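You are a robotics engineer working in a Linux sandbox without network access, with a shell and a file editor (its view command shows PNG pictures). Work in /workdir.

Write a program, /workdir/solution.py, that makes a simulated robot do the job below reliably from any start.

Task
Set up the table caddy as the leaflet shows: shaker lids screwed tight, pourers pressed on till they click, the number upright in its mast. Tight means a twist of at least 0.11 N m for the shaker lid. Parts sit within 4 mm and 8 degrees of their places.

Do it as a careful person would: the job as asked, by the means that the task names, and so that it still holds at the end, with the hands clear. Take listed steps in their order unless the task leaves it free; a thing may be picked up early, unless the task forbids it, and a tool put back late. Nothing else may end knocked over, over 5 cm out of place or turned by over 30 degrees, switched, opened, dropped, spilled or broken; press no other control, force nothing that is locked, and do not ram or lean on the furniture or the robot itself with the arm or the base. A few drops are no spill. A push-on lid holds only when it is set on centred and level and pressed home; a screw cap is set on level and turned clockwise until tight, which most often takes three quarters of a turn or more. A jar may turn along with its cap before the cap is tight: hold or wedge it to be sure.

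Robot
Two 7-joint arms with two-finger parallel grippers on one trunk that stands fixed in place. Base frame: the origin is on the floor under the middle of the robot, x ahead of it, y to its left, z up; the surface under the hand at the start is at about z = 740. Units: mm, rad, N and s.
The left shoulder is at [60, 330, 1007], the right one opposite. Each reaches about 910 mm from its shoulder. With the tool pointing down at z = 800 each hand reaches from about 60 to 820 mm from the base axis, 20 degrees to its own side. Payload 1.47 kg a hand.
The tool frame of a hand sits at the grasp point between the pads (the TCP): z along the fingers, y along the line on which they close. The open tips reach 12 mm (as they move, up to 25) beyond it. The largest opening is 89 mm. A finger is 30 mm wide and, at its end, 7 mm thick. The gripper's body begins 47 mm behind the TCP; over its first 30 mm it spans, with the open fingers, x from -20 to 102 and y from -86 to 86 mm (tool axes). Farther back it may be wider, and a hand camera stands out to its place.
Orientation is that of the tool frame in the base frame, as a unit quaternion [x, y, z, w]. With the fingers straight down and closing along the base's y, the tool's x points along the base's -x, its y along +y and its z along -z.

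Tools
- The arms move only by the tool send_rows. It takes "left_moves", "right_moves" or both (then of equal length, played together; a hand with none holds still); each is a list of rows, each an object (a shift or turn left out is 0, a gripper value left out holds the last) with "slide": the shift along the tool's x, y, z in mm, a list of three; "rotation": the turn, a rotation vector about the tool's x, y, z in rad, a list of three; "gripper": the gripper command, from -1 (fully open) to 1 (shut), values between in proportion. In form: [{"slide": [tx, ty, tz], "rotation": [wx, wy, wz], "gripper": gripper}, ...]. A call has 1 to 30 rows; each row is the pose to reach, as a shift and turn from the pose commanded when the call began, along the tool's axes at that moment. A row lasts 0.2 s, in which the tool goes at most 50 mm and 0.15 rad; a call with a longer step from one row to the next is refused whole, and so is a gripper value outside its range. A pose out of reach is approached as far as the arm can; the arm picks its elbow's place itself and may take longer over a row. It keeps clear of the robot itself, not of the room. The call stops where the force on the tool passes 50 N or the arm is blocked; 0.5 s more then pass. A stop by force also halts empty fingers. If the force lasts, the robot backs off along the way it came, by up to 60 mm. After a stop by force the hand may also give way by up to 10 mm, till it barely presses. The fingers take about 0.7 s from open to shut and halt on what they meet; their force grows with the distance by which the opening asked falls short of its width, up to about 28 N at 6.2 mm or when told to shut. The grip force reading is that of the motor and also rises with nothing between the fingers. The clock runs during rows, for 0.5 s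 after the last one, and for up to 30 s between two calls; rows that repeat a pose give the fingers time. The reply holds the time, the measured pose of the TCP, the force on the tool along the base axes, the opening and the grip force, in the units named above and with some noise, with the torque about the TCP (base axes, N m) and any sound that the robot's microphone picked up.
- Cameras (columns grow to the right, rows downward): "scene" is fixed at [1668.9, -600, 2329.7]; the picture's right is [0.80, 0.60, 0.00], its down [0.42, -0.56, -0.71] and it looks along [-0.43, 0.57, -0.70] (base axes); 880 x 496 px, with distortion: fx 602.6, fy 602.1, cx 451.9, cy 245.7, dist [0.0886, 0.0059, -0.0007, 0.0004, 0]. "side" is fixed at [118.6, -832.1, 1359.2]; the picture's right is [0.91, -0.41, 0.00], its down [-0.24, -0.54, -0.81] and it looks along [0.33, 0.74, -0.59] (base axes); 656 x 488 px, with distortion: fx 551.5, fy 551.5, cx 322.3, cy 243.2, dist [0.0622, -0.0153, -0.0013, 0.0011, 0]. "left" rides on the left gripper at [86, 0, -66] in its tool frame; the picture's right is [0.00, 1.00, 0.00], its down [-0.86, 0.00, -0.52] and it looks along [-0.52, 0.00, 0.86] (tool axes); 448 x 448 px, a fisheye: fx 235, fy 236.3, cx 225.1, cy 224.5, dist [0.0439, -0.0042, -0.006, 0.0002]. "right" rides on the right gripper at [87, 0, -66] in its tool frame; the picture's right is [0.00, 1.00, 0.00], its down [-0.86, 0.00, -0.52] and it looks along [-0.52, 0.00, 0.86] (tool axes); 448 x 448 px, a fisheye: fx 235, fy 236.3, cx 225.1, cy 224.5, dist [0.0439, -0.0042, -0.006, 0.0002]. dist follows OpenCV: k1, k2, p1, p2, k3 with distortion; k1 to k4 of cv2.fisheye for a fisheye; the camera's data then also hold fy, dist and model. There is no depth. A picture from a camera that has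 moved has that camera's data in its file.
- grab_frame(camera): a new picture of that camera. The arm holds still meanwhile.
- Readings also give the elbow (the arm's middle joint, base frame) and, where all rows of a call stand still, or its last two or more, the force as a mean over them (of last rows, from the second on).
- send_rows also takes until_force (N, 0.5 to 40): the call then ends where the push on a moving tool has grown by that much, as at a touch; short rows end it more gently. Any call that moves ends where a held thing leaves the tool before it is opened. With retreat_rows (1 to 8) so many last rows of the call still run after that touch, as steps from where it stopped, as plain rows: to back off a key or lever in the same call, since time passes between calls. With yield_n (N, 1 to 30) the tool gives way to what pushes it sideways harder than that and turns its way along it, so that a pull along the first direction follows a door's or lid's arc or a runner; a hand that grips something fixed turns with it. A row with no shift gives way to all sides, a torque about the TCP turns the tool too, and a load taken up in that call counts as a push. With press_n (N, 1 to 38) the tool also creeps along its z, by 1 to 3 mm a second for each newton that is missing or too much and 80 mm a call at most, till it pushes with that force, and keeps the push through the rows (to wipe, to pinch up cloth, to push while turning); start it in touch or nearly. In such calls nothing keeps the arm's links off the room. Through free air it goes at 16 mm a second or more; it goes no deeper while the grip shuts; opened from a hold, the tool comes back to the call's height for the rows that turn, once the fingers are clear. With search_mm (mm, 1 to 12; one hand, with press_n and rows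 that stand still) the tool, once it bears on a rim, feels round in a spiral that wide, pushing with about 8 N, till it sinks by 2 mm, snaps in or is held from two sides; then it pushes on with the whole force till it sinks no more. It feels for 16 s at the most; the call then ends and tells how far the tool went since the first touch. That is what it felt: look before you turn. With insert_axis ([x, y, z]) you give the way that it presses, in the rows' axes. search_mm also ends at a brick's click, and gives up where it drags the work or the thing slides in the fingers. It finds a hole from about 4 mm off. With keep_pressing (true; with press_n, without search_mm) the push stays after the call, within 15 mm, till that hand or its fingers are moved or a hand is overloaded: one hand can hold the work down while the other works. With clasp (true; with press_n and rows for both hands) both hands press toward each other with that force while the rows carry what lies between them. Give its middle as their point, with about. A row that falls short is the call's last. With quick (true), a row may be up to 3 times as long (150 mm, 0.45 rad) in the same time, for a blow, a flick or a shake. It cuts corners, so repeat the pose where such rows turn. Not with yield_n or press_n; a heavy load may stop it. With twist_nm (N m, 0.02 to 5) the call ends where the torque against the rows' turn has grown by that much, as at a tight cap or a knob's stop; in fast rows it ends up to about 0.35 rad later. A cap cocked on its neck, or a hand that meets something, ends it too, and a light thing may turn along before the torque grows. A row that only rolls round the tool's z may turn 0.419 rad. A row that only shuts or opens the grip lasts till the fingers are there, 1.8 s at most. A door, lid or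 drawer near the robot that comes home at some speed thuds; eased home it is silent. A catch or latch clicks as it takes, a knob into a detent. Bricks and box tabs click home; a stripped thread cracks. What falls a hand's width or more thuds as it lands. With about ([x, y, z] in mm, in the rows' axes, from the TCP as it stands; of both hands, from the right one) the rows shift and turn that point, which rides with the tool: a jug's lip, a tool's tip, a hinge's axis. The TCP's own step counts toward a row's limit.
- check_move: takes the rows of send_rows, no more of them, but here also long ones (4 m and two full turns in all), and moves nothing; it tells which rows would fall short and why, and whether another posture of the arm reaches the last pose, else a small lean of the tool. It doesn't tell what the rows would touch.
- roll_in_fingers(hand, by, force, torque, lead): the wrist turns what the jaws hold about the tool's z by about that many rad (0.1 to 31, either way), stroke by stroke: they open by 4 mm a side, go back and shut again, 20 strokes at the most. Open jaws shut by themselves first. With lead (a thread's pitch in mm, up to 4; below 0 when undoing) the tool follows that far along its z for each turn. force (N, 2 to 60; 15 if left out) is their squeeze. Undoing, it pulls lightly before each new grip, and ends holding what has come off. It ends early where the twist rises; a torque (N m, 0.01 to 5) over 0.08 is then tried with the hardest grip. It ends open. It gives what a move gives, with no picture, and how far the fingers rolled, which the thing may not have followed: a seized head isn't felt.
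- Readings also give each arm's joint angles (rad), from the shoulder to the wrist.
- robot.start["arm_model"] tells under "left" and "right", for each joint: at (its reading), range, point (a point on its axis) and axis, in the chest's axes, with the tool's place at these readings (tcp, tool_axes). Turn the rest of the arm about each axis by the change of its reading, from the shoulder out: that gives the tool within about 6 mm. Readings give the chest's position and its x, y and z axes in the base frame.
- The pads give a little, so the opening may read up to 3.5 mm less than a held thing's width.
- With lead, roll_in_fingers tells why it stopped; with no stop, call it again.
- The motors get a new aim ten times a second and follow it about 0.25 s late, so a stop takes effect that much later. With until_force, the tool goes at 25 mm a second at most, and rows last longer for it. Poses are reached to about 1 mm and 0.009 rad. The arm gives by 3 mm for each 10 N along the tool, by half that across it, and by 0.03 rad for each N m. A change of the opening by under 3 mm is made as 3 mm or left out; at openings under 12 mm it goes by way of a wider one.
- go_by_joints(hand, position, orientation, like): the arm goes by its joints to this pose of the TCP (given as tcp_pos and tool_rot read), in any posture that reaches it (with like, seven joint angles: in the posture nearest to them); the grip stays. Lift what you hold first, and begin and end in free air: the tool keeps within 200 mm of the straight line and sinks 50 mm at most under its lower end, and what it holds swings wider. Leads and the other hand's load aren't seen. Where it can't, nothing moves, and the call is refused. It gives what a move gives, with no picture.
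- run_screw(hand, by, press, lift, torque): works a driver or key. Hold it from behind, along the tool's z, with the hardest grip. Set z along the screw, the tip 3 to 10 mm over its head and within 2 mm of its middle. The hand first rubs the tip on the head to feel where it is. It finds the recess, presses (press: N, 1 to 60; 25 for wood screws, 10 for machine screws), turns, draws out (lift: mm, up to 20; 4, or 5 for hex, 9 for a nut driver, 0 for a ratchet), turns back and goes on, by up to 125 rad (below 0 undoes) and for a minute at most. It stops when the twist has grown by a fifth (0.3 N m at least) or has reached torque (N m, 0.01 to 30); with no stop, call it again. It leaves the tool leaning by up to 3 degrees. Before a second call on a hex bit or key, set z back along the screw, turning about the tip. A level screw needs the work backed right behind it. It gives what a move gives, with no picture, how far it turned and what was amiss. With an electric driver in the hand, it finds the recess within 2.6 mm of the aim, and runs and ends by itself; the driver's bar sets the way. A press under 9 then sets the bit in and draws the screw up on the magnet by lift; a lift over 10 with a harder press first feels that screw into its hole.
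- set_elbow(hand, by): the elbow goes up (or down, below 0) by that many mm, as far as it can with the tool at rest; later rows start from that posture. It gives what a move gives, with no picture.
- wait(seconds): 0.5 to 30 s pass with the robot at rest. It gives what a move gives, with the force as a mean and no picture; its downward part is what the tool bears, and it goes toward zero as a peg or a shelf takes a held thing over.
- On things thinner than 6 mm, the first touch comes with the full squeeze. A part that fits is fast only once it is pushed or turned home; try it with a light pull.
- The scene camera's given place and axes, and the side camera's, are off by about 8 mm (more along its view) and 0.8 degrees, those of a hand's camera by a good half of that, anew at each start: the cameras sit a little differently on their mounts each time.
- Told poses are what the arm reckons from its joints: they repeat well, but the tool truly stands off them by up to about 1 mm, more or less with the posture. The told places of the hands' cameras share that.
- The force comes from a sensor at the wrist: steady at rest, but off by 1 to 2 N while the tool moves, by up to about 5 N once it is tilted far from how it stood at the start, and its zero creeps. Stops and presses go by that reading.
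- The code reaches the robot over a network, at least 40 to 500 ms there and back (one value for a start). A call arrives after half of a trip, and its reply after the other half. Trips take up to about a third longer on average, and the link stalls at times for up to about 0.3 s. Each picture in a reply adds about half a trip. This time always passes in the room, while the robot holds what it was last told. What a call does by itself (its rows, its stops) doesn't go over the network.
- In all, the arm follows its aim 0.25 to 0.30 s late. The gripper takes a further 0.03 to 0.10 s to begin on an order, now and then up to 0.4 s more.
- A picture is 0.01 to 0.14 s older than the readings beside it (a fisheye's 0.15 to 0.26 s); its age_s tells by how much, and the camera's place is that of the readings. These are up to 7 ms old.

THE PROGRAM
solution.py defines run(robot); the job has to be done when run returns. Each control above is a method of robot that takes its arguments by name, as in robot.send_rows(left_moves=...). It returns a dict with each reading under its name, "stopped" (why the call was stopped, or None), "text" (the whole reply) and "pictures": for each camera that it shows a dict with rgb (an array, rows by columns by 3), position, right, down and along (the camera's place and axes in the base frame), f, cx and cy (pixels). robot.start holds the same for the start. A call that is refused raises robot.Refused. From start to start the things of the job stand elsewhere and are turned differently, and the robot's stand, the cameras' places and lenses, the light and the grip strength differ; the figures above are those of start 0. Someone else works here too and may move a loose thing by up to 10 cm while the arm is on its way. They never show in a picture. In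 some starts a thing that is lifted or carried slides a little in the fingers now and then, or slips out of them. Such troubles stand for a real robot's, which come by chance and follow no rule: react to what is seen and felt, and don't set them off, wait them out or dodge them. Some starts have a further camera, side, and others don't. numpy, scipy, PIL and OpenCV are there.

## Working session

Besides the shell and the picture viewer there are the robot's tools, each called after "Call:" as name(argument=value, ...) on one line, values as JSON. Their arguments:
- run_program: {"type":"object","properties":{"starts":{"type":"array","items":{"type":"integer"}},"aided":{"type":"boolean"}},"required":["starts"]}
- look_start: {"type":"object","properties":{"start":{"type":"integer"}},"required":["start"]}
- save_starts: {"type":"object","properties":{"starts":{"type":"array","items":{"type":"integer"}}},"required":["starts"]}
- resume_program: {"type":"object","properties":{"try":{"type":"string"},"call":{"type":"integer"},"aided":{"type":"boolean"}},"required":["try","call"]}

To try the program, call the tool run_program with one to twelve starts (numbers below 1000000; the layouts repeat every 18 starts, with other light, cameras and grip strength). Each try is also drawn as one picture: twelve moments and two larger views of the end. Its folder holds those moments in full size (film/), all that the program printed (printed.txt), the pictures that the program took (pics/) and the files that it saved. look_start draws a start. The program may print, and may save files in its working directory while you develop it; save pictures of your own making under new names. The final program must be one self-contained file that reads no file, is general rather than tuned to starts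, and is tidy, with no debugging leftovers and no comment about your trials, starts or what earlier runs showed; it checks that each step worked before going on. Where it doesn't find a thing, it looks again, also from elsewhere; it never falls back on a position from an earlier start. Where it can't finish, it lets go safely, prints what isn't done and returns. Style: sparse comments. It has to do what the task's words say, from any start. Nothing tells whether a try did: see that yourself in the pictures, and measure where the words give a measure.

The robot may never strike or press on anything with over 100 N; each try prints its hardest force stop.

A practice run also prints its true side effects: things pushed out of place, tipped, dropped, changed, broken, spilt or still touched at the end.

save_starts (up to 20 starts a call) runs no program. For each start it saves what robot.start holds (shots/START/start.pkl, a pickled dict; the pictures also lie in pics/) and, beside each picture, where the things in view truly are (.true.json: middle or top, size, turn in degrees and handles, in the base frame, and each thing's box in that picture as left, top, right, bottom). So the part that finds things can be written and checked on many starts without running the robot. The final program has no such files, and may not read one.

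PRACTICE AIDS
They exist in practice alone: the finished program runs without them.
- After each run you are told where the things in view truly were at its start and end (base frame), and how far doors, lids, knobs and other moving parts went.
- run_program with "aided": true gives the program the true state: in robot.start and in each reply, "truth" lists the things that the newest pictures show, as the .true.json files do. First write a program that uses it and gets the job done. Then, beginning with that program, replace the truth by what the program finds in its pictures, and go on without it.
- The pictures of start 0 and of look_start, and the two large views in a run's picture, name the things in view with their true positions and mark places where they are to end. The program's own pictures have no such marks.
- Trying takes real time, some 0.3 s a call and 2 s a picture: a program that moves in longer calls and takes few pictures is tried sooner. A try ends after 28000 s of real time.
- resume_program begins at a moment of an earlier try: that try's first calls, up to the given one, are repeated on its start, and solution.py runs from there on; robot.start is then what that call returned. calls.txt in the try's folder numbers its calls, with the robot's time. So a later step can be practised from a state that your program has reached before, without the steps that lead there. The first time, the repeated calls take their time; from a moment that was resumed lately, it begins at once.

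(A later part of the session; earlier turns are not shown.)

```bash
cd /workdir && cat src/60_plan.py
```

```text
# ---------------------------------------------------------------- choosing hand and grasp

LEANS = np.array([0, 8, 16, 24, 32, -8, -16]) * DEG
HOVER = {'shaker': 55, 'cruet': 70, 'lid': 45, 'pourer': 50, 'mast': 45, 'card': 45}


@dataclass
class Goal:
    """Where a thing is to go: the place of its foot in a base's axes (or on the counter), and how it may be turned."""
    foot: np.ndarray
    base: object = None
    turns: tuple = ()
    pitch: int = 0
    rise: float = 15.0
    back: float = 0.0
    sweep: int = 0

    @property
    def place(self):
        return self.base.point(*self.foot) if self.base else self.foot

    def yaws(self, hold):
        """The hand's yaws that give the thing one of its turns."""
        if not self.turns:
            return YAWS
        way = axes(0.0, self.lean(hold)) @ hold[1][:, 2 if self.pitch else 0]
        return np.array(self.turns) + (self.base.yaw if self.base else 0) - np.arctan2(way[1], way[0])

    def lean(self, hold):
        upright = np.arctan2(hold[1][0, 2], -hold[1][2, 2])
        return min(wrap(upright + self.pitch * DEG), wrap(upright - self.pitch * DEG), key=abs)

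    def pose(self, hold, yaw):
        yaw, lean = np.broadcast_arrays(yaw, self.lean(hold))
        return np.concatenate([self.place - axes(yaw, lean) @ hold[0], yaw[..., None], lean[..., None]], -1)

    def lookout(self, pose):
        """From where the hand sees both its load and the goal."""
        return np.concatenate([pose[..., :3] + (self.rise + self.back / 2) * UP - self.back * heading(pose[..., 3]), pose[..., 3:]], -1)


def grasp(thing, yaw, lean):
    """The tool's pose for gripping a thing; for low things the fingers' lower corners just clear the counter."""
    point = thing.point(z=GRIP_HEIGHT[thing.kind])
    across, along = 0.0, {'shaker': 4, 'cruet': 4, 'mast': 9, 'card': 13}.get(thing.kind)
    if along is None or thing.pitch:
        pitch, slant = thing.pitch, lean
        if thing.kind == 'lid' and thing.lying:
            pitch, slant = 0, lean - np.copysign(PI / 2, lean)
        height = RESTS[thing.kind][pitch] + GRIP_HEIGHT[thing.kind] * np.cos(pitch * DEG)
        across = -7 * np.clip(slant / (25 * DEG), -1, 1)
        room = height - min(1.5, height / 3) - (15 - abs(across)) * abs(np.sin(slant))
        along = max(fingertip(thing.width) - room / np.cos(slant), 4)
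    yaw, lean = np.broadcast_arrays(yaw, lean)
    return np.concatenate([point - axes(yaw, lean) @ [across, 0, along], yaw[..., None], lean[..., None]], -1)


def pressing(point, yaw, lean):
    """The tool's pose with the lowest edge of the fingertips across a point."""
    place = point - axes(yaw, lean) @ [-15 * np.sign(lean), 0, fingertip(13)]
    return np.stack(np.broadcast_arrays(*np.moveaxis(place, -1, 0), yaw, lean), -1)


def hold_of(thing, pose):
    tool = tool_of(pose)
    return (thing.position - pose[:3]) @ tool, tool.T @ thing.frame


def crowding(gaps):
    things, counter = gaps[..., :-1], gaps[..., -1]
    return np.where((things.min(-1) > 2.5) & (counter > 0), 8 * np.exp(-np.maximum(things, 0) / 6).sum(-1), np.inf)


def pick_costs(hand, poses, opening, hover, things):
    levels = poses[:, None] + np.outer([0, 25, hover + 25], [0, 0, 1, 0, 0])
    return hand.strain(levels).max(1) + crowding(hand.gaps(levels, things, opening)).max(1)


def set_costs(hand, width, hold, goal, things):
    """Cost of each of the goal's yaws; with a sweep, of turning on clockwise from it by so many steps."""
    poses = goal.pose(hold, goal.yaws(hold))
    levels = np.stack([poses, raised(poses, 25), raised(poses, goal.rise + 25), goal.lookout(poses)], 1)
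    others = [thing for thing in things if thing is not goal.base or thing.kind in ('caddy', 'holder')]
    costs = hand.strain(levels).max(1) + crowding(hand.gaps(levels, others, width + 13)).max(1)
    if goal.sweep:
        rolls = hand.posture(poses)[2]
        costs = np.where(np.abs(rolls - np.roll(rolls, goal.sweep)) < PI, np.max([np.roll(costs, k) for k in range(goal.sweep + 1)], 0), np.inf)
    return costs


def grasp_ways(thing, goal):
    """Leans and yaws at which a thing may be gripped.  A quarter turn is made by leaning one way, then the other;
    of the things that lie, only a pourer goes straight to its seat."""
    turn = thing.pitch - goal.pitch
    if turn > 90 or turn and goal.base and thing.kind != 'pourer':
        return []
    on_end = not thing.lying and thing.kind not in FLAT
    if turn == 90:
        ways = [(lean * DEG, PI * (lean > 0)) for lean in (48, 55, 62, -28, -35) if lean > 0 or not goal.base]
    else:
        ways = product(LEANS, [0]) if on_end else product(np.r_[LEANS, -24 * DEG], (0, PI))
    return [(lean, YAWS if on_end else np.array([thing.yaw + side])) for lean, side in ways]


@dataclass
class Move:
    cost: float
    thing: Thing
    hand: Hand
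    yaw: float
    lean: float
    set_yaw: float


def moves(hands, thing, goal, things):
    """All ways of taking a thing to a goal with one grasp, the best first."""
    found = []
    for hand in hands:
        for lean, yaws in grasp_ways(thing, goal):
            poses = grasp(thing, yaws, lean)
            picks = pick_costs(hand, poses, thing.jaws, HOVER[thing.kind], things)
            picks += abs(lean) * (1 if thing.pitch or thing.kind == 'pourer' else 3) + 2 * (lean < -25 * DEG)
            if np.isfinite(picks).any():
                hold = hold_of(thing, poses[0])
                ends = goal.yaws(hold)
                costs = picks[:, None] + set_costs(hand, thing.width, hold, goal, things)
                costs += 0.2 * np.abs(wrap(yaws[:, None] - ends))
                for pick in np.argsort(costs.min(1))[:9:4]:
                    found.append(Move(costs[pick].min(), thing, hand, yaws[pick], lean, ends[costs[pick].argmin()]))
    return sorted((move for move in found if np.isfinite(move.cost)), key=lambda move: move.cost)


def pushes(hands, thing, things, counter):
    """Ways of pushing a thing to a roomy place with the shut fingertips, as (cost, hand, start, end), the best first."""
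    middle, found = thing.point(z=SOLIDS[thing.kind][0][4] / 2), []
    tip = np.r_[middle[:2], max(middle[2] - 4, TABLE + 3)]
    for way, length in product(YAWS[::2], (60, 110, 170)):
        track = middle + np.outer(np.linspace(0, length, 12), heading(way))
        track[-1, 2] = TABLE + 12
        room = np.min([other.distance(track) for other in things], 0)
        if room.min() < min(room[0], WIDTHS[thing.kind] / 2) - 3 or room[-1] < 45 or inside(counter, track[-1]) < 0:
            continue
        end = tip + (length - 25) * heading(way)
        for hand, lean in product(hands, LEANS[::2]):
            poses = pressing(np.linspace(tip - 30 * heading(way), end, 6)[:, None], way + np.arange(4) * PI / 2, lean)
            costs = hand.strain(poses).max(0) + crowding(hand.gaps(poses, things, 0)).max(0) - min(room[-1], 90) / 15
            for back in (0, 12, 25, 50) if np.isfinite(costs).any() else ():
                starts = shifted(poses[0], -back * heading(way))
                total = costs + pick_costs(hand, starts, 0, 50, things + [thing]) + (length + back) / 80
                found.append((total.min(), hand, starts[total.argmin()], poses[-1, total.argmin()]))
    return sorted((push for push in found if np.isfinite(push[0])), key=lambda push: push[0])
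```

```bash
cd /workdir && cat src/70_moves.py src/80_job.py
```

```text
# ---------------------------------------------------------------- looking, fetching and bringing

class Worker:
    def __init__(self, robot):
        self.hands = [Hand(robot, 'left'), Hand(robot, 'right')]
        self.scene = Scene()

    def obstacles(self, hand, *but):
        other = self.hands[hand is self.hands[0]]
        return self.scene.but(hand.held, *but) + [Thing('hand', 'hand', other.tcp, np.eye(3))]

    def go(self, hand, pose):
        hand.travel(np.array(pose, float), self.obstacles(hand))

    def park(self, hand):
        rest = np.array([310, 450 * hand.side, 1050, 50 * DEG * hand.side, 0])
        if np.linalg.norm(hand.tcp - rest[:3]) > 30:
            self.go(hand, rest)

    def use(self, hand):
        self.park(self.hands[hand is self.hands[0]])

    def survey(self, attempt):
        """Looks over the counter with both hands, calibrates their cameras on the caddy and finds all things."""
        scout, before = self.hands[0], self.scene.get('caddy')
        self.use(scout)
        self.go(scout, (520, 0, 1060, 0, 10 * DEG))
        scout.grip(OPEN)
        caddy = find_caddy([scout.look()], COUNTER, before)
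        x, y = np.clip(caddy[:2], (430, -100), (640, 100))
        views, vary = [], (attempt + 1) % 3 - 1
        for hand in self.hands:
            self.use(hand)
            hand.grip(OPEN)
            side, out, seen = hand.side, 40 - 40 * hand.side, []
            for ahead, aside, z, yaw, lean in (
                    (-70, y * side, 985, 0, 10), (-40, 60, 1030, -30, 15), (-40, 130 + out, 1000, -100, 10),
                    (-30, 250 + out, 1030, 0, 20), (-40, 220 + out, 1000, 80, 10), (-80, 280 + out, 1010, 135, 0)):
                yaw = (yaw - 15 * abs(vary)) * side
                self.go(hand, (x + ahead - 30 * abs(vary), (aside + 45 * vary) * side, z, yaw * DEG, lean * DEG))
                seen.append(hand.look())
            if hand.tint is None:
                caddy = hand.calibrate(seen, caddy)
            views += seen
        caddy = fit(views, caddy_shape, standing(TABLE), find_caddy(views, COUNTER, before), (6, 6, 3 * DEG))
        self.scene.take_stock(views, caddy)
        if self.scene.lacking():
            raise Trouble('not found: ' + ', '.join(self.scene.lacking()))

    def follow_caddy(self, hand):
        """Finds the caddy again after it was moved, without putting the load down."""
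        caddy, views = self.scene.get('caddy'), []
        hand.line_to(raised(hand.pose, 100), 20)
        for aside in -50, 50:
            self.go(hand, (min(caddy.position[0] - 50, 520), caddy.position[1] + aside, 1000, 0, 10 * DEG))
            views.append(hand.look())
        found = fit(views, caddy_shape, standing(TABLE), find_caddy(views, COUNTER, caddy), (6, 6, 3 * DEG))
        if found.score < SURE['caddy']:
            raise Lost(caddy)
        self.scene.put('caddy', found)

    def works(self, move, goal):
        """Whether the arm has a way for the whole of a move."""
        hand, thing = move.hand, move.thing
        pick = grasp(thing, move.yaw, move.lean)
        hover, hold = raised(pick, HOVER[thing.kind]), hold_of(thing, pick)
        end = goal.pose(hold, move.set_yaw)
        there = hand.routes(hand.pose, hover, self.obstacles(hand), thing.jaws, None, 22, hand.roll)
        on = hand.routes(hover, goal.lookout(end), self.obstacles(hand, thing), thing.width, load_balls(thing.kind, hold), 14)
        return bool(there and on) and hand.can_follow(sparse(there[0]) + [pick] + sparse(on[0]) + [end])

    def choose(self, things, goal, limit=np.inf):
        found = [move for thing in things for move in moves(self.hands, thing, goal, self.scene.but(thing)) if move.cost < limit]
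        found = sorted(found, key=lambda move: move.cost)[:12]
        for move in found:
            self.use(move.hand)
            if self.works(move, goal):
                return move
        for move in found[:1]:
            move.hand.misses.append(grasp(move.thing, move.yaw, move.lean))
        return None

    def stopovers(self, thing, goal):
        """Places on the counter from which a thing can be taken to its goal, as goals, the best first."""
        pitch = 90 if thing.pitch and (thing.kind == 'pourer' or not goal.base) else 0
        yaws = np.arange(0, 360, 40) * DEG if pitch or thing.kind in FLAT else [0.0]
        others, options = self.scene.but(thing), []
        for spot, yaw in product(self.scene.free_spots(thing, goal.place), yaws):
            there = Thing(thing.name, thing.kind, *resting(thing.kind, pitch)(np.r_[spot[:2], yaw]))
            onward = moves(self.hands, there, goal, others)
            if onward and min(other.distance(there.position) for other in others) > 30:
                stop = Goal(there.position, turns=(yaw,) * (len(yaws) > 1), pitch=pitch)
                options.append((onward[0].cost + np.linalg.norm((spot - thing.position)[:2]) / 200, stop))
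        return [stop for _, stop in sorted(options, key=lambda option: option[0])]

    def restage(self, thing, goal):
        """Lays a thing where it can be taken to the goal or, failing that, to such a place; returns whether it did."""
        stops = self.stopovers(thing, goal)[:16] if thing.pitch or thing.kind not in FLAT else []
        for stop in stops:
            move = self.choose([thing], stop, 9)
            if move:
                self.take(move)
                self.put_down(move.hand, stop, move.set_yaw)
                return True
        return bool(thing.pitch and stops and not stops[0].pitch) and self.restage(thing, stops[0])

    def shift_clear(self, thing):
        """Lifts a fallen thing to a roomier place, as it lies; returns whether it did."""
        for spot in self.scene.free_spots(thing, thing.position) if thing.pitch else []:
            stop = Goal(spot + RESTS[thing.kind][thing.pitch] * UP, pitch=thing.pitch)
            move = np.linalg.norm(spot - thing.position) > 50 and self.choose([thing], stop)
            if move:
                self.take(move)
                self.put_down(move.hand, stop, move.set_yaw)
                return True
        return False

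    def push_clear(self, thing):
        for _, hand, start, end in pushes(self.hands, thing, self.scene.but(thing), self.scene.counter)[:12]:
            self.use(hand)
            hand.grip(0)
            if hand.route(raised(start, 50), self.obstacles(hand), None) is not None:
                self.go(hand, raised(start, 50))
                hand.move(start, 4, until_force=5)
                if hand.line_to(end, 4, until_force=5):
                    hand.misses.append(start)
                hand.line_to(shifted(hand.pose, 8 * unit(start[:3] - end[:3])))
                return

    def fetch(self, things, goal):
        """Picks up one of these things so that it can go to the goal, laying it elsewhere first if need be."""
        for hand in self.hands:
            if hand.held in things:
                return Move(0, hand.held, hand, *hand.pose[3:], hand.pose[3])
        move = self.choose(things, goal, 7)
        for _ in range(4):
            if not move:
                things = sorted(things, key=lambda thing: thing.pitch)
                moved = any(self.restage(thing, goal) for thing in things)
                move = self.choose(things, goal)
                if not (move or moved or self.shift_clear(things[0])):
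                    break
        if not move:
            if not things[0].base:
                self.push_clear(things[0])
            raise Trouble(f'no grasp takes the {things[0].name} to its place')
        self.take(move)
        return move

    def take(self, move):
        self.seize(move)
        move.thing.base = None
        move.hand.move(raised(move.hand.pose, 28), 12)

    def seize(self, move):
        hand, thing, kind = move.hand, move.thing, move.thing.kind
        directed = thing.lying or kind in FLAT
        yaw = move.yaw - directed * thing.yaw

        def pose():
            return grasp(thing, yaw + directed * thing.yaw, move.lean)

        hand.grip(thing.jaws)
        self.go(hand, raised(pose(), HOVER[kind]))
        view = hand.look()
        if thing.base:
            self.scene.measure(thing.base.base or thing.base, [view])
        self.scene.measure(thing, [view], 4 if thing.base else 12)
        if kind == 'pourer' and thing.lying and self.scene.tipped_over(thing, view):
            raise Lost(thing)
        hand.move(raised(pose(), HOVER[kind] - 12))
        try:
            if hand.line_to(pose(), 5, until_force=8) and hand.tcp[2] > pose()[2] + 2.5:
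                raise Lost(thing)
            self.scene.measure(thing, [hand.look()], 5, lenient=True)
            hand.call([{'gripper': 1}])
            if not -3.8 < hand.opening - thing.width < 2 or hand.opening < 1:
                raise Lost(thing)
        except Lost:
            hand.misses.append(pose())
            hand.grip(thing.jaws)
            hand.move(raised(hand.pose, HOVER[kind]))
            raise
        position, frame = hold_of(thing, hand.pose)
        grip = position + GRIP_HEIGHT[kind] * frame[:, 2]
        if directed:
            axis = frame[:, 2 if thing.lying else 0]
            frame = Rotation.align_vectors([axis * [1, 0, 1]], [axis])[0].as_matrix() @ frame
        hand.held, hand.picked = thing, hand.pose
        hand.hold = hand.first_hold = grip * [1, 0, 1] - GRIP_HEIGHT[kind] * frame[:, 2], frame

    def bring(self, hand, goal, yaw, doubt):
        """Carries the held thing to just above its seat; returns the tool's pose at the seat."""
        caddy = self.scene.get('caddy')
        for _ in range(5):
            yaws = goal.yaws(hand.hold)
            costs = set_costs(hand, hand.opening, hand.hold, goal, self.obstacles(hand)) + np.abs(wrap(yaws - yaw))
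            if not np.isfinite(costs).any():
                raise Trouble(f'the {hand.held.name} cannot be set down as it is held')
            yaw = yaws[costs.argmin()]
            planned = goal.pose(hand.hold, yaw)
            self.go(hand, goal.lookout(planned))
            view = hand.look()
            self.scene.measure_held(hand, view, doubt)
            if not self.scene.still_there(caddy, view):
                self.follow_caddy(hand)
                continue
            if goal.base is not caddy:
                self.scene.measure(goal.base, [view], 5)
            yaws = goal.yaws(hand.hold)
            pose = goal.pose(hand.hold, yaws[np.abs(wrap(yaws - yaw)).argmin()])
            if np.linalg.norm(pose[:3] - planned[:3]) < 8:
                hand.move(raised(pose, goal.rise), 15)
                return pose
        raise Trouble(f'the place for the {hand.held.name} does not keep still')

    def let_go(self, hand, base, press=0.0):
        thing, hand.held = hand.held, None
        thing.base = base
        hand.follow([raised(hand.pose, -press)])
        hand.grip(min(hand.opening + 14, OPEN))
        hand.move(raised(hand.pose, HOVER[thing.kind]), 15)
        return thing

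    def put_down(self, hand, goal, yaw):
        pose = goal.pose(hand.hold, yaw)
        self.go(hand, raised(pose, 30))
        hand.line_to(raised(pose, -4), 2.5, until_force=3)
        thing = self.let_go(hand, None, 1.5)
        grip = thing.point(z=GRIP_HEIGHT[thing.kind])
        thing.position, thing.frame = resting(thing.kind, goal.pitch)(np.r_[grip[:2], thing.yaw])

    def put_back(self, hand):
        """Sets the held thing down where it was picked up, by feel."""
        self.use(hand)
        self.go(hand, raised(hand.picked, 50))
        hand.line_to(raised(hand.picked, -3), 3, until_force=3)
        if hand.held.kind in FLAT and hand.tcp[2] > hand.picked[2] + 8:
            hand.search()
        self.let_go(hand, None)


# ---------------------------------------------------------------- the steps of the leaflet

ATTEMPTS = 8
DOUBTS = 0.14, 0.0, 0.07, 0.14
CAP_TOP = 19.7
PITCH = 4.0
TIGHT = 0.18
CANT = 11 * DEG
GIVE = np.array([0.25, 0.25, 0.35])


class Job(Worker):
    def sink(self, hand, pose, force, by=3.0, step=2.5):
        """Lowers the held thing till it bears; returns how far above the pose it then is."""
        hand.line_to(raised(pose, -by), step, until_force=force)
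        return hand.tcp[2] - pose[2]

    def goal(self, name, base, **manner):
        return Goal(SEATS[name][base], self.scene.get(base), **manner)

    def feel_in(self, hand, pose):
        """Lowers the held thing into a hole, feeling round for it if it lands on the rim."""
        mast = hand.held.kind == 'mast'
        if self.sink(hand, pose, 4, 20 if mast else 4) > 5:
            hand.search()
        # How high the mast sits in the fingers is hard to see, so its socket is felt.
        return hand.tcp[2] - pose[2] < 18 and self.caught(hand) if mast else hand.tcp[2] - pose[2] < 5

    def confirm(self, hand, goal):
        """Lets go and checks in a picture that the thing sits in its place."""
        thing = self.let_go(hand, goal.base)
        thing.position, thing.frame = goal.place, goal.base.frame
        view = hand.look()
        self.scene.measure(self.scene.get('caddy'), [view], 6)
        if self.scene.shown(thing, [view]) < SEATED:
            raise Trouble(f'the {thing.name} does not sit in its place')

    def insert(self, things, goal, offsets=(0, 0, 0, 0)):
        move = self.fetch(things, goal)
        hand, caddy = move.hand, self.scene.get('caddy')
        for doubt, offset in zip(DOUBTS, offsets):
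            pose = self.bring(hand, goal, move.set_yaw, doubt + 0.12 * (move.thing.kind == 'mast' and doubt > 0))
            if offset:
                pose = shifted(pose, offset * heading(pose[3]))
                hand.move(raised(pose, goal.rise))
            if self.feel_in(hand, pose) and self.scene.still_there(caddy, hand.look()):
                return self.confirm(hand, goal)
            hand.move(raised(pose, goal.rise), 8)
        hand.misses.append(pose)
        raise Trouble(f'the {move.thing.name} does not go in')

    def seat_jar(self, name):
        self.insert([self.scene.get(name)], self.goal(name, 'caddy', rise=36))

    def seat_mast(self, name):
        self.insert([self.scene.get(name)], self.goal(name, 'caddy', turns=(0, PI), rise=36), (0, 0, 7, -7))

    def screw_lid(self, name):
        goal = self.goal('lid', name, rise=22, back=40, sweep=6)
        hand = self.grip_again(goal) if self.scene.on(goal.base) else self.set_lid_on(goal)
        self.tighten(hand, goal)
        goal.base.closed = True
        self.confirm(hand, goal)

    def set_lid_on(self, goal):
        move = self.fetch(self.scene.loose('lid'), goal)
        hand = move.hand
        for doubt in DOUBTS:
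            pose = self.bring(hand, goal, move.set_yaw, doubt)
            if 2 < self.sink(hand, pose, 4, 0, 1.5) < 9.5:
                return hand
            hand.move(raised(pose, goal.rise), 8)
        raise Trouble('the lid does not sit on the neck')

    def grip_again(self, goal):
        """Grips a lid that is on its jar but not yet tight."""
        lid = self.scene.on(goal.base)[0]
        move = self.choose([lid], goal)
        if not move:
            raise Trouble('the lid is out of reach')
        self.seize(replace(move, yaw=move.set_yaw))
        self.scene.measure_held(move.hand, move.hand.look())
        goal.base.position = np.r_[lid.position[:2], goal.base.position[2]]
        return move.hand

    def stroke_range(self, hand, goal):
        """The yaws between which the hand can turn about the lid, clockwise."""
        costs = set_costs(hand, hand.opening, hand.hold, replace(goal, sweep=0, back=0, rise=0), self.obstacles(hand))
        here = int(np.abs(wrap(YAWS - hand.pose[3])).argmin())
        costs, rolls = np.roll(costs, -here), np.roll(hand.posture(goal.pose(hand.hold, YAWS))[2], -here)
        fine = costs <= costs[np.arange(-goal.sweep, 1)].max() + 0.8
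        ahead, behind = (int(np.argmin(np.r_[[fine[k * way] and abs(rolls[k * way] - rolls[0]) < 2.6 for k in range(1, 13)], False])) for way in (-1, 1))
        ahead = max(ahead, 4)
        yaw = hand.pose[3]
        return yaw + min(behind, 14 - ahead) * 10 * DEG, yaw - ahead * 10 * DEG

    def tighten(self, hand, goal):
        """Runs the lid down its thread stroke by stroke, then draws it tight."""
        lid, hold, yaw = hand.held, hand.hold, hand.pose[3]
        first, last = self.stroke_range(hand, goal)
        height, rest, snug = lid.position[2] - goal.place[2], None, False

        def helix(angle):
            return raised(goal.pose(hold, angle), max(height - PITCH * max(yaw - angle, 0) / (2 * PI), 0))

        for _ in range(18):
            hand.call([{'gripper': 1}] + hand.rows([raised(helix(yaw), -1.0 if snug else -2.5)] * 2))
            hand.held = lid
            if snug:
                twist = self.draw_tight(hand, goal, [helix(angle) for angle in np.arange(yaw, last, -3 * DEG)[:12]], rest)
                if twist > TIGHT:
                    if height > 4:
                        raise Trouble('the lid jams before it is down')
                    return
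                snug = twist > 0.07
            else:
                stroke = [raised(helix(angle), -2.5) for angle in np.linspace(yaw, last, int((yaw - last) / 0.11) + 2)]
                stopped = hand.call(hand.rows(stroke[1:]), twist_nm=0.1)
                down = height - PITCH * (yaw - last) / (2 * PI) < -0.5
                snug = bool(stopped) or down or rest is not None and self.twist(hand, rest) > 0.07
            here = hand.near(helix(last + 1))[3]
            height, yaw = height - PITCH * (yaw - here) / (2 * PI), here
            hand.held, lid.base = None, goal.base
            hand.grip(WIDTHS['lid'] + 13)
            while hand.follow([helix(angle) for angle in np.linspace(here, first, int(abs(first - here) / 0.13) + 2)]):
                here = hand.near(helix(last + 1))[3]
                first = here - 20 * DEG
                if first < last + 25 * DEG:
                    raise Trouble('the hand cannot turn back')
            yaw, rest = first, hand.wrench
        raise Trouble('the lid does not get tight')

    def twist(self, hand, rest):
        """The torque against a clockwise turn, about the held thing's own axis."""
        load = hand.wrench - rest
        return (load[3:] + np.cross(hand.tcp - hand.held.position, load[:3]) / 1000) @ hand.held.frame[:, 2]

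    def draw_tight(self, hand, goal, poses, rest):
        """Cants the jar till it jams in its well, turns the lid on in small steps and returns the greatest twist."""
        pivot, across = goal.base.point(z=12), self.scene.get('caddy').frame[:, 1]
        others = self.obstacles(hand, goal.base)

        def cost(way):
            ends = np.array([canted(pose, pivot, way, CANT) for pose in (poses[0], poses[-1])])
            return np.minimum(hand.strain(ends), 50).sum() + 8 * np.exp(-hand.gaps(ends, others, WIDTHS['lid']) / 6).sum()

        way = min(across, -across, key=cost)
        shift, twist = np.zeros(3), 0.0
        for share, pose in [(share, poses[0]) for share in (0.35, 0.65, 0.85, 1)] + [(1, pose) for pose in poses]:
            if hand.follow([shifted(canted(pose, pivot, way, share * CANT), shift)]):
                break
            twist = max(twist, self.twist(hand, rest) if pose is not poses[0] else 0)
            if twist > TIGHT:
                break
            excess = hand.force - rest[:3] - 3.5 * UP + 4.5 * way
            shift = np.clip(shift + np.clip(GIVE * excess, -1.5, 1.5), [-8, -8, -3], [8, 8, 4])
        pose = pose + [0, 0, 0, 2 * DEG, 0]
        hand.follow([shifted(canted(pose, pivot, way, part * share * CANT), part * shift) for part in np.linspace(1, 0, 6)])
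        return twist

    def press_pourer(self, name):
        jar = self.scene.get(name)
        for hand in self.hands:
            hand.clicks = 0
        try:
            if not self.scene.on(jar):
                self.insert(self.scene.loose('pourer'), self.goal('pourer', name, rise=30))
            if not any(hand.clicks for hand in self.hands):
                self.press_home(self.scene.on(jar)[0])
        finally:
            jar.closed = any(hand.clicks for hand in self.hands)

    def press_home(self, pourer):
        """Presses on the cap with the fingertips on both sides of the spout, harder step by step, till it clicks."""
        options = []
        for hand, lean in product(self.hands, np.r_[LEANS, -32 * DEG, -42 * DEG]):
            poses = pressing(pourer.point(z=CAP_TOP), YAWS, lean)
            costs = pick_costs(hand, poses, 28, 45, self.scene.but(pourer, pourer.base))
            costs += 3 * abs(lean) + np.abs(wrap(YAWS - hand.pose[3])) / 5
            options.append((costs.min() + np.linalg.norm(hand.tcp - pourer.position) / 500, hand, YAWS[costs.argmin()], lean))
        _, hand, yaw, lean = min(options, key=lambda option: option[0])
        self.use(hand)
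        hand.grip(pourer.jaws)
        self.go(hand, raised(pressing(pourer.point(z=CAP_TOP), yaw, lean), 45))
        view = hand.look()
        self.scene.measure(self.scene.get('caddy'), [view])
        self.scene.measure(pourer, [view], 5)
        hand.grip(13)
        pose, rest = pressing(pourer.point(z=CAP_TOP), yaw, lean), hand.force
        if abs(self.sink(hand, pose, 4, 4, 2) - 1) < 4.5:
            pose = start = hand.pose
            for _ in range(18):
                load = hand.force - rest
                pose = shifted(pose, np.clip(GIVE * (load - 48 * UP), -2.5, 2.5))
                if hand.clicks or load[2] > 41 or hand.tcp[2] < start[2] - 6 or hand.follow([pose]):
                    break
        hand.line_to(raised(hand.pose, 8), 8)
        hand.move(raised(hand.pose, 40), 12)
        if not hand.clicks:
            raise Trouble('the pourer does not click')

    def slot_card(self, name):
        goal = self.goal(name, 'mast', turns=(0, PI), rise=32, back=45)
        move = self.fetch([self.scene.get(name)], goal)
        hand = move.hand
        for doubt, overshoot in zip(DOUBTS, (2.5, 5, 0.5, 7)):
            pose = self.bring(hand, goal, move.set_yaw, doubt / 2)
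            if self.enter_slot(hand, goal, pose, overshoot) and self.sink(hand, pose, 3, 4, 1.0) < 5 and self.caught(hand):
                return self.confirm(hand, goal)
            hand.move(raised(hand.pose, 22), 8)
        raise Trouble('the card does not go into the slot')

    def enter_slot(self, hand, goal, pose, overshoot):
        """Dips one corner of the card into the slot, takes up the mast's play with it and swings the card upright."""
        way = min(1, -1, key=lambda way: hand.strain(pose + [0, 0, 20, 0, way * 14 * DEG]))
        along, across = heading(pose[3]) * way, heading(pose[3] + PI / 2)
        corner = (goal.place - 30 * along - pose[:3]) @ tool_of(pose)

        def tipped(tilt, inset, depth):
            lean = pose[4] + way * tilt * DEG
            place = goal.place + (inset - 30) * along + aside * across + (13 - depth) * UP
            return np.r_[place - axes(pose[3], lean) @ corner, pose[3], lean]

        for aside in 0, 0.9, -0.9, 1.8, -1.8:
            hand.move(tipped(14, 9, -14), 10)
            hand.move(tipped(14, 9, -6), 3)
            aside += (tipped(14, 9, -6)[:3] - hand.tcp) @ across
            if self.sink(hand, tipped(14, 9, 6), 2, 0, 0.8) < 2.5:
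                hand.follow(between(tipped(14, 9, 6), tipped(11, -overshoot, 6), 1.5)
                            + between(tipped(11, -overshoot, 6), tipped(0, -overshoot, 6), 0.7), until_force=5)
                return abs(hand.pose[4] - pose[4]) < 1.5 * DEG
        return False

    def caught(self, hand):
        """Whether the held card meets the slot on both of its faces; it is left midway between these touches."""
        pose, touches = raised(hand.pose, 1.5), []
        for side in 1, -1:
            if hand.line_to(shifted(pose, 15 * side * hand.tool[:, 1]), 2, until_force=2):
                touches.append(hand.tcp - pose[:3])
        hand.move(shifted(pose, sum(touches) / 2 if len(touches) == 2 else 0), 3)
        return len(touches) == 2

    def steps(self):
        """The steps still to do, in their order."""
        seated = {thing.name for thing in self.scene.things if thing.base and thing.base.kind != 'holder'}
        closed = {thing.name for thing in self.scene.things if thing.closed}
        groups = (('{} shaker in its well', self.seat_jar, SHAKERS, seated), ('lid tight on the {}', self.screw_lid, SHAKERS, closed),
                  ('{} cruet in its well', self.seat_jar, CRUETS, seated), ('pourer clicked onto the {}', self.press_pourer, CRUETS, closed),
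                  ('{} in its socket', self.seat_mast, ['mast'], seated), ('number {} in the mast', self.slot_card, ['card'], seated))
        return [(title.format(name), step, name) for title, step, names, done in groups for name in names if name not in done]

    def inspect(self):
        """Checks from three sides that all parts sit in the caddy."""
        caddy = self.scene.get('caddy')
        hand = min(self.hands, key=lambda hand: np.linalg.norm(hand.tcp - caddy.position))
        self.use(hand)
        self.go(hand, (min(caddy.position[0] - 60, 540), caddy.position[1], 1020, 0, 10 * DEG))
        hand.grip(OPEN)
        views = []
        for aside, yaw in (-90, 40), (0, 0), (90, -40):
            self.go(hand, (min(caddy.position[0] - 60, 540), caddy.position[1] + aside, 1020, yaw * DEG, 10 * DEG))
            views.append(hand.look())
        self.scene.measure(caddy, views)
        for thing in self.scene.things:
            if thing.base and not self.scene.on(thing) and self.scene.shown(thing, views) < SEATED:
                thing.base.closed = False
                raise Lost(thing)

    def clear(self, keep=()):
        """Lifts both hands clear, after putting back what they hold unless it is of a kind to keep."""
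        for hand in self.hands:
            if hand.held and hand.held.base:
                self.let_go(hand, hand.held.base)
            if hand.tcp[2] < 950:
                hand.line_to(raised(hand.pose, 45), 15)
            if hand.held and hand.held.kind not in keep:
                self.put_back(hand)

    def attempt(self, action, *arguments):
        try:
            action(*arguments)
        except (Trouble, self.hands[0].robot.Refused) as trouble:
            print('Trouble:', trouble)
            return False
        return True

    def set_up(self, attempt):
        self.clear(keep=FLAT)
        if not any(hand.held for hand in self.hands):
            self.survey(attempt)
        for _, step, name in self.steps():
            step(name)
        self.inspect()

    def work(self):
        """Tries till all is done, or till the same step has failed too often."""
        failures, left = 0, np.inf
        while failures < ATTEMPTS and not self.attempt(self.set_up, failures):
            failures = failures + 1 if len(self.steps()) >= left else 1
            left = min(left, len(self.steps()))
        self.attempt(self.clear)
        for hand in self.hands:
            if hand.held:
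                self.attempt(self.lay_down, hand)
            self.attempt(self.park, hand)
        if failures == ATTEMPTS:
            print('Not done:', '; '.join([title for title, _, _ in self.steps()] + ['final check']))

    def lay_down(self, hand):
        """Lowers the held thing right where it is till it bears, and lets go."""
        hand.line_to(raised(hand.pose, TABLE - hand.tcp[2]), 5, until_force=3)
        self.let_go(hand, None)


def run(robot):
    Job(robot).work()
```

```bash
cd /workdir && cat src/40_hand.py
```

```text
# ---------------------------------------------------------------- an arm with its gripper

def gripper_balls(opening):
    """Centres and radii of balls that cover the gripper, in tool axes."""
    finger = ([(x, 3.7, z, 4) for x in (-11, 0, 11) for z in (-4, -11)] + [(x, 6.5, z, 7) for x in (-8, 8) for z in (-19, -30)]
              + [(x, 12, -42, 12) for x in (-4, 4)] + [(0, 26, -62, 17)])
    body = ([(0, y, -64, 21) for y in (-30, 0, 30)] + [(0, y, -100, 38) for y in (-22, 22)]
            + [(0, 0, z, 46) for z in (-135, -172, -210, -247)] + [(-42, 0, -118, 26)]
            + [(84, y, -66, 21) for y in (-10, 10)] + [(72, 0, -95, 22), (52, 0, -125, 26)])
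    return np.array([(x, side * (opening / 2 + y), fingertip(opening) + z, radius)
                     for x, y, z, radius in finger for side in (-1, 1)] + body)


def load_balls(kind, hold):
    """Points that cover a held thing, as balls in tool axes."""
    points = np.vstack([oblong(2 * length, 2 * width, z, step=12)[:, 0] if radius == 0 else ring(radius, z, step=12)[:, 0]
                        for length, width, radius, low, high in SOLIDS[kind] for z in (low, (low + high) / 2)])
    return np.c_[hold[0] + points @ hold[1].T, np.zeros(len(points))]


def unit(vectors):
    return vectors / (np.linalg.norm(vectors, axis=-1, keepdims=True) + 1e-9)


def dot(a, b):
    return (a * b).sum(-1)


def between(start, end, step=40.0, turn=0.13):
    """Evenly spaced poses after start, up to end."""
    start, end = np.asarray(start, float), np.asarray(end, float)
    count = int(max(np.linalg.norm(end[:3] - start[:3]) / step, np.linalg.norm(end[3:] - start[3:]) / turn)) + 1
    return list(np.linspace(start, end, count + 1)[1:])


class Hand:
    def __init__(self, robot, name):
        self.robot, self.name, self.reply = robot, name, robot.start
        self.side = 1 if name == 'left' else -1
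        self.shoulder = np.array(robot.start['chest position']) + [60, 330 * self.side, 0]
        self.mount, self.tint = np.zeros(6), None
        self.held, self.hold, self.first_hold, self.picked = None, None, None, None
        self.aim, self.clicks, self.misses = (self.tcp, self.tool), 0, []

    def reading(self, key):
        return np.array(self.reply[f'{self.name}_{key}'], float)

    @property
    def tcp(self):
        return self.reading('tcp_pos')

    @property
    def tool(self):
        return Rotation.from_quat(self.reading('tool_rot')).as_matrix()

    @property
    def opening(self):
        return float(np.clip(self.reading('grip_width'), 0, OPEN))

    @property
    def force(self):
        return self.reading('mean force' if f'{self.name}_mean force' in self.reply else 'ft_force')

    @property
    def wrench(self):
        return np.r_[self.force, self.reading('wrist_torque')]

    @property
    def pose(self):
        return np.r_[self.tcp, angles_of(self.tool)[:2]]

    @property
    def roll(self):
        return self.side * self.reading('joint angles')[6]

    def rows(self, poses):
        origin, tool = self.aim
        rows, last = [], np.zeros(3)
        for pose in poses:
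            turn = Rotation.from_matrix(tool.T @ tool_of(pose)).as_rotvec()
            last = min(turn, turn - 2 * PI * unit(turn), key=lambda vector: np.linalg.norm(vector - last))
            rows.append({'slide': ((pose[:3] - origin) @ tool).tolist(), 'rotation': last.tolist()})
        return rows

    def call(self, rows, **options):
        """Plays rows; returns why they were stopped, if they were."""
        self.reply = self.robot.send_rows(**{f'{self.name}_moves': rows}, **options)
        stopped = self.reply['stopped'] or ''
        if stopped or 'press_n' in options or any('out of reach' in key for key in self.reply):
            self.aim = self.tcp, self.tool
        elif 'slide' in rows[-1]:
            origin, tool = self.aim
            self.aim = origin + tool @ rows[-1]['slide'], tool @ Rotation.from_rotvec(rows[-1]['rotation']).as_matrix()
        self.clicks += 'snap' in str(self.reply.get('heard'))
        if self.held:
            thing = self.held
            thing.position, thing.frame = self.tcp + self.tool @ self.hold[0], self.tool @ self.hold[1]
            if 'left the tool' in stopped:
                self.reply = self.robot.wait(seconds=1)
            if self.opening < 1:
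                self.held = None
                raise Trouble(f'the {thing.name} slipped out of the hand')
        return stopped

    def follow(self, poses, **options):
        for first in range(0, len(poses), 20):
            part = list(poses[first:first + 20])
            stopped = self.call(self.rows(part + part[-1:] * 2), **options)
            if stopped:
                return stopped
            if np.linalg.norm(self.aim[0] - part[-1][:3]) > 8 or np.abs(self.aim[1] - tool_of(part[-1])).max() > 0.08:
                return 'out of reach'
        return None

    def near(self, pose):
        """The present pose, with its yaw counted from the side of this one."""
        here = self.pose
        here[3] = pose[3] + wrap(here[3] - pose[3])
        return here

    def line_to(self, pose, step=30.0, **options):
        return self.follow(between(self.near(pose), pose, step), **options)

    def expect_free(self, stopped, goal):
        if stopped:
            self.misses.append(goal)
            raise Trouble(f'the {self.name} hand was stopped: {stopped}')

    def move(self, pose, step=30.0, **options):
        self.expect_free(self.line_to(pose, step, **options), pose)

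    def grip(self, opening):
        self.call([{'gripper': 1 - 2 * opening / OPEN}])
        if abs(self.opening - opening) > 2:
            self.call([{}] * 2)

    def search(self):
        """Feels round for the hole on whose rim the held thing stands."""
        self.call([{}] * 3, press_n=6, search_mm=4, insert_axis=(-UP @ self.tool).tolist())
        self.line_to(raised(self.pose, -3), 0.7, until_force=1)

    def look(self):
        if np.linalg.norm(self.aim[0] - self.tcp) > 1.2:
            self.aim = self.tcp, self.tool
        view = View(self.robot.grab_frame(camera=self.name)['pictures'][self.name], self.tcp, self.tool, self.opening, self.mount)
        view.balance(np.median(unit(view.counter_colours()), 0) if self.tint is None else self.tint)
        return view

    def calibrate(self, views, caddy):
        tint = np.median(unit(np.vstack([view.counter_colours() for view in views])), 0)
        for view in views:
            view.balance(tint)
        mount, caddy, misfits = calibrate(views, caddy)
        if max(misfits) > 0.7:
            raise Trouble('the pictures of the caddy do not agree')
        self.mount, self.tint = mount, tint
        return caddy

    def can_follow(self, poses):
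        try:
            return 'fall short' not in self.robot.check_move(**{f'{self.name}_moves': self.rows(poses)})['text']
        except self.robot.Refused:
            return False

    def posture(self, poses):
        """Spare reach, bend of the wrist, roll of the last joint and balls along the forearm, with the elbow up."""
        tool = tool_of(poses)
        along = tool[..., 2]
        flange = poses[..., :3] - 247 * along - self.shoulder
        outward = unit(flange - dot(flange, along)[..., None] * along)
        wrist = flange - 76 * outward
        stretch = np.linalg.norm(wrist, axis=-1)
        corner = np.arccos(np.clip((stretch ** 2 + 351.2 ** 2 - 297.7 ** 2) / (2 * 351.2 * stretch), -1, 1))
        bend = np.arctan2(-dot(wrist, along), dot(wrist, outward)) + 77.25 * DEG - corner
        roll = np.arctan2(dot(outward, tool[..., 1]), dot(outward, tool[..., 0]))
        back = unit(-wrist)
        forearm = np.cos(corner)[..., None] * back + np.sin(corner)[..., None] * unit(UP - back[..., 2:] * back)
        return 649 - stretch, bend, roll, self.shoulder + wrist[..., None, :] + forearm[..., None, :] * [[0], [70], [140]]

    def strain(self, poses):
        """How awkward poses are for the arm, or near to one that failed; infinite where they are out of its reach."""
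        spare, bend, roll, _ = self.posture(poses)
        cost = (3 * np.exp(-np.maximum(spare, 0) / 25) + 6 * np.maximum(0.65 - bend, 0) + 3 * np.maximum(bend - 2.1, 0)
                + 1.5 * np.maximum(np.abs(roll) - 1.6, 0) ** 2 + np.maximum(spare - 420, 0) / 25)
        for miss in self.misses:
            off = np.concatenate([(poses - miss)[..., :3] / 60, wrap((poses - miss)[..., 3:]) / (0.7, 0.35)], -1)
            cost = cost + 4 * np.exp(-dot(off, off))
        return np.where((spare > 6) & (spare < 480) & (bend > 0.25) & (bend < 2.7) & (np.abs(roll) < 2.8), cost, np.inf)

    def gaps(self, poses, things, opening, load=None):
        """For each pose, how far the hand and its load stay from each thing and, last, from the counter."""
        balls = gripper_balls(opening) if load is None else np.vstack([gripper_balls(opening), load])
        centres = poses[..., None, :3] + np.einsum('...ij,nj->...ni', tool_of(poses), balls[:, :3])
        centres = np.concatenate([centres, self.posture(poses)[3]], -2).astype(np.float32)
        radii = np.r_[balls[:, 3], 55, 55, 55]
        return np.stack([(thing.distance(centres) - radii).min(-1) for thing in things]
                        + [(centres[..., 2] - radii).min(-1) - TABLE], -1)

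    def routes(self, start, goal, things, opening, load, margin, roll=None):
        """Ways from start to goal that rise over all things in between, the best first."""
        found = []
        roll = self.posture(start)[2] if roll is None else roll
        for turn, level in product((0, -2 * PI, 2 * PI), (False, True)):
            end = np.r_[goal[:3], start[3] + wrap(goal[3] - start[3]) + turn, goal[4]]
            stops = [start, end]
            if level:
                stops[1:1] = [np.r_[0.8 * a[:3] + 0.2 * b[:3], a[3], 0] for a, b in ((start, end), (end, start))]
            straight = np.array([start] + [pose for a, b in zip(stops, stops[1:]) for pose in between(a, b, 28)])
            share = np.linspace(0, 1, len(straight))
            for pull in (0, 70, 150, 240):
                path = straight - np.outer(np.sin(PI * share) * pull, [1, 0, 0, 0, 0])
                rolls = np.unwrap(self.posture(path)[2])
                rolls += roll + wrap(rolls[0] - roll) - rolls[0]
                if np.abs(rolls).max() > max(2.9, abs(rolls[0]) + 0.05) or path[:, 0].min() < min(start[0], goal[0], 280) - 1:
                    continue
                lifts = np.arange(0, 300, 12.0)
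                tight = self.gaps(path[:, None] + np.outer(lifts, [0, 0, 1, 0, 0]), things, opening, load).min(-1) < margin
                floor = path[:, 2] + np.where(tight, lifts + 12, 0).max(1)
                floor = (floor - 14 * np.maximum(np.abs(share - share[:, None]) * (len(share) - 1) - 1, 0)).max(1)
                path[:, 2] = np.minimum(np.maximum.accumulate(floor), np.maximum.accumulate(floor[::-1])[::-1])
                spare, bend, _, _ = self.posture(path)
                if (not tight[:, -1].any() and spare.min() > 0 and spare.max() < max(480, spare[0] + 5)
                        and bend.min() > min(0.15, bend[0] - 0.02)):
                    strain = 60 * np.exp(-spare.min() / 20) + 60 * max(0.4 - bend.min(), 0) + max(spare.max() - 420, 0)
                    found.append((path[:, 2].mean() + 0.25 * pull + 20 * level + strain, path))
                    if path[:, 2].max() < max(start[2], goal[2]) + 60 and strain < 14:
                        break
        return [path for _, path in sorted(found, key=lambda entry: entry[0])]

    def raise_elbow(self):
        wrist, forearm, _ = self.posture(self.pose)[3]
        sag = wrist[2] + 5 * (forearm - wrist)[2] - self.reading('elbow')[2]
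        if sag > 90:
            self.reply = self.robot.set_elbow(hand=self.name, by=float(min(sag - 30, 250)))
            self.aim = self.tcp, self.tool

    def route(self, goal, things, load):
        for margin in 32 if self.held else 40, 22, 12:
            for path in self.routes(self.pose, goal, things, self.opening, load, margin, self.roll):
                if self.can_follow(sparse(path) + [goal]):
                    return path
        return None

    def back_out(self, things, load):
        """Goes to a pose nearby from which the arm can rise freely."""
        start = self.pose
        ends = np.array([shifted(start, far * heading(way) + up * UP) + [0, 0, 0, 0, lean]
                         for far, way, up, lean in product((50, 120), YAWS[::3], (0, 50), (0, -start[4]))])
        lines = np.linspace(start, ends, 7, axis=1)
        room = self.gaps(lines, things, self.opening, load).min(-1)
        costs = self.strain(lines[:, -1]) + self.strain(raised(lines[:, -1], 120)) - np.minimum(room[:, -1], 30) / 10
        costs[room[:, 1:].min(1) < min(room[0, 0], 10) - 1] = np.inf
        if np.isfinite(costs).any():
            self.line_to(ends[costs.argmin()], 10, until_force=12)

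    def travel(self, goal, things):
        """Goes to a pose: straight up, across above everything on the way, and straight down."""
        self.raise_elbow()
        load = load_balls(self.held.kind, self.hold) if self.held else None
        path = self.route(goal, things, load)
        if path is None:
            self.back_out(things, load)
            path = self.route(goal, things, load)
        if path is None:
            self.misses.append(goal)
            raise Trouble(f'the {self.name} hand has no way there')
        if path[0, 2] > self.tcp[2] + 4:
            self.move(path[0])
        steps = [pose for a, b in zip(path, path[1:]) for pose in between(a, b, 45, 0.135)]
        for leg in np.array_split(steps, 1 + int(np.abs(np.diff(path[:, 3:], axis=0)).sum())):
            self.expect_free(self.follow(leg), goal)
            self.raise_elbow()
        if path[-1, 2] > goal[2] + 1:
            self.move(goal, 30 if path[-1, 2] > goal[2] + 150 else 5, until_force=12)


def sparse(path, count=10):
    return list(path[np.unique(np.linspace(0, len(path) - 1, count).round().astype(int))])
```

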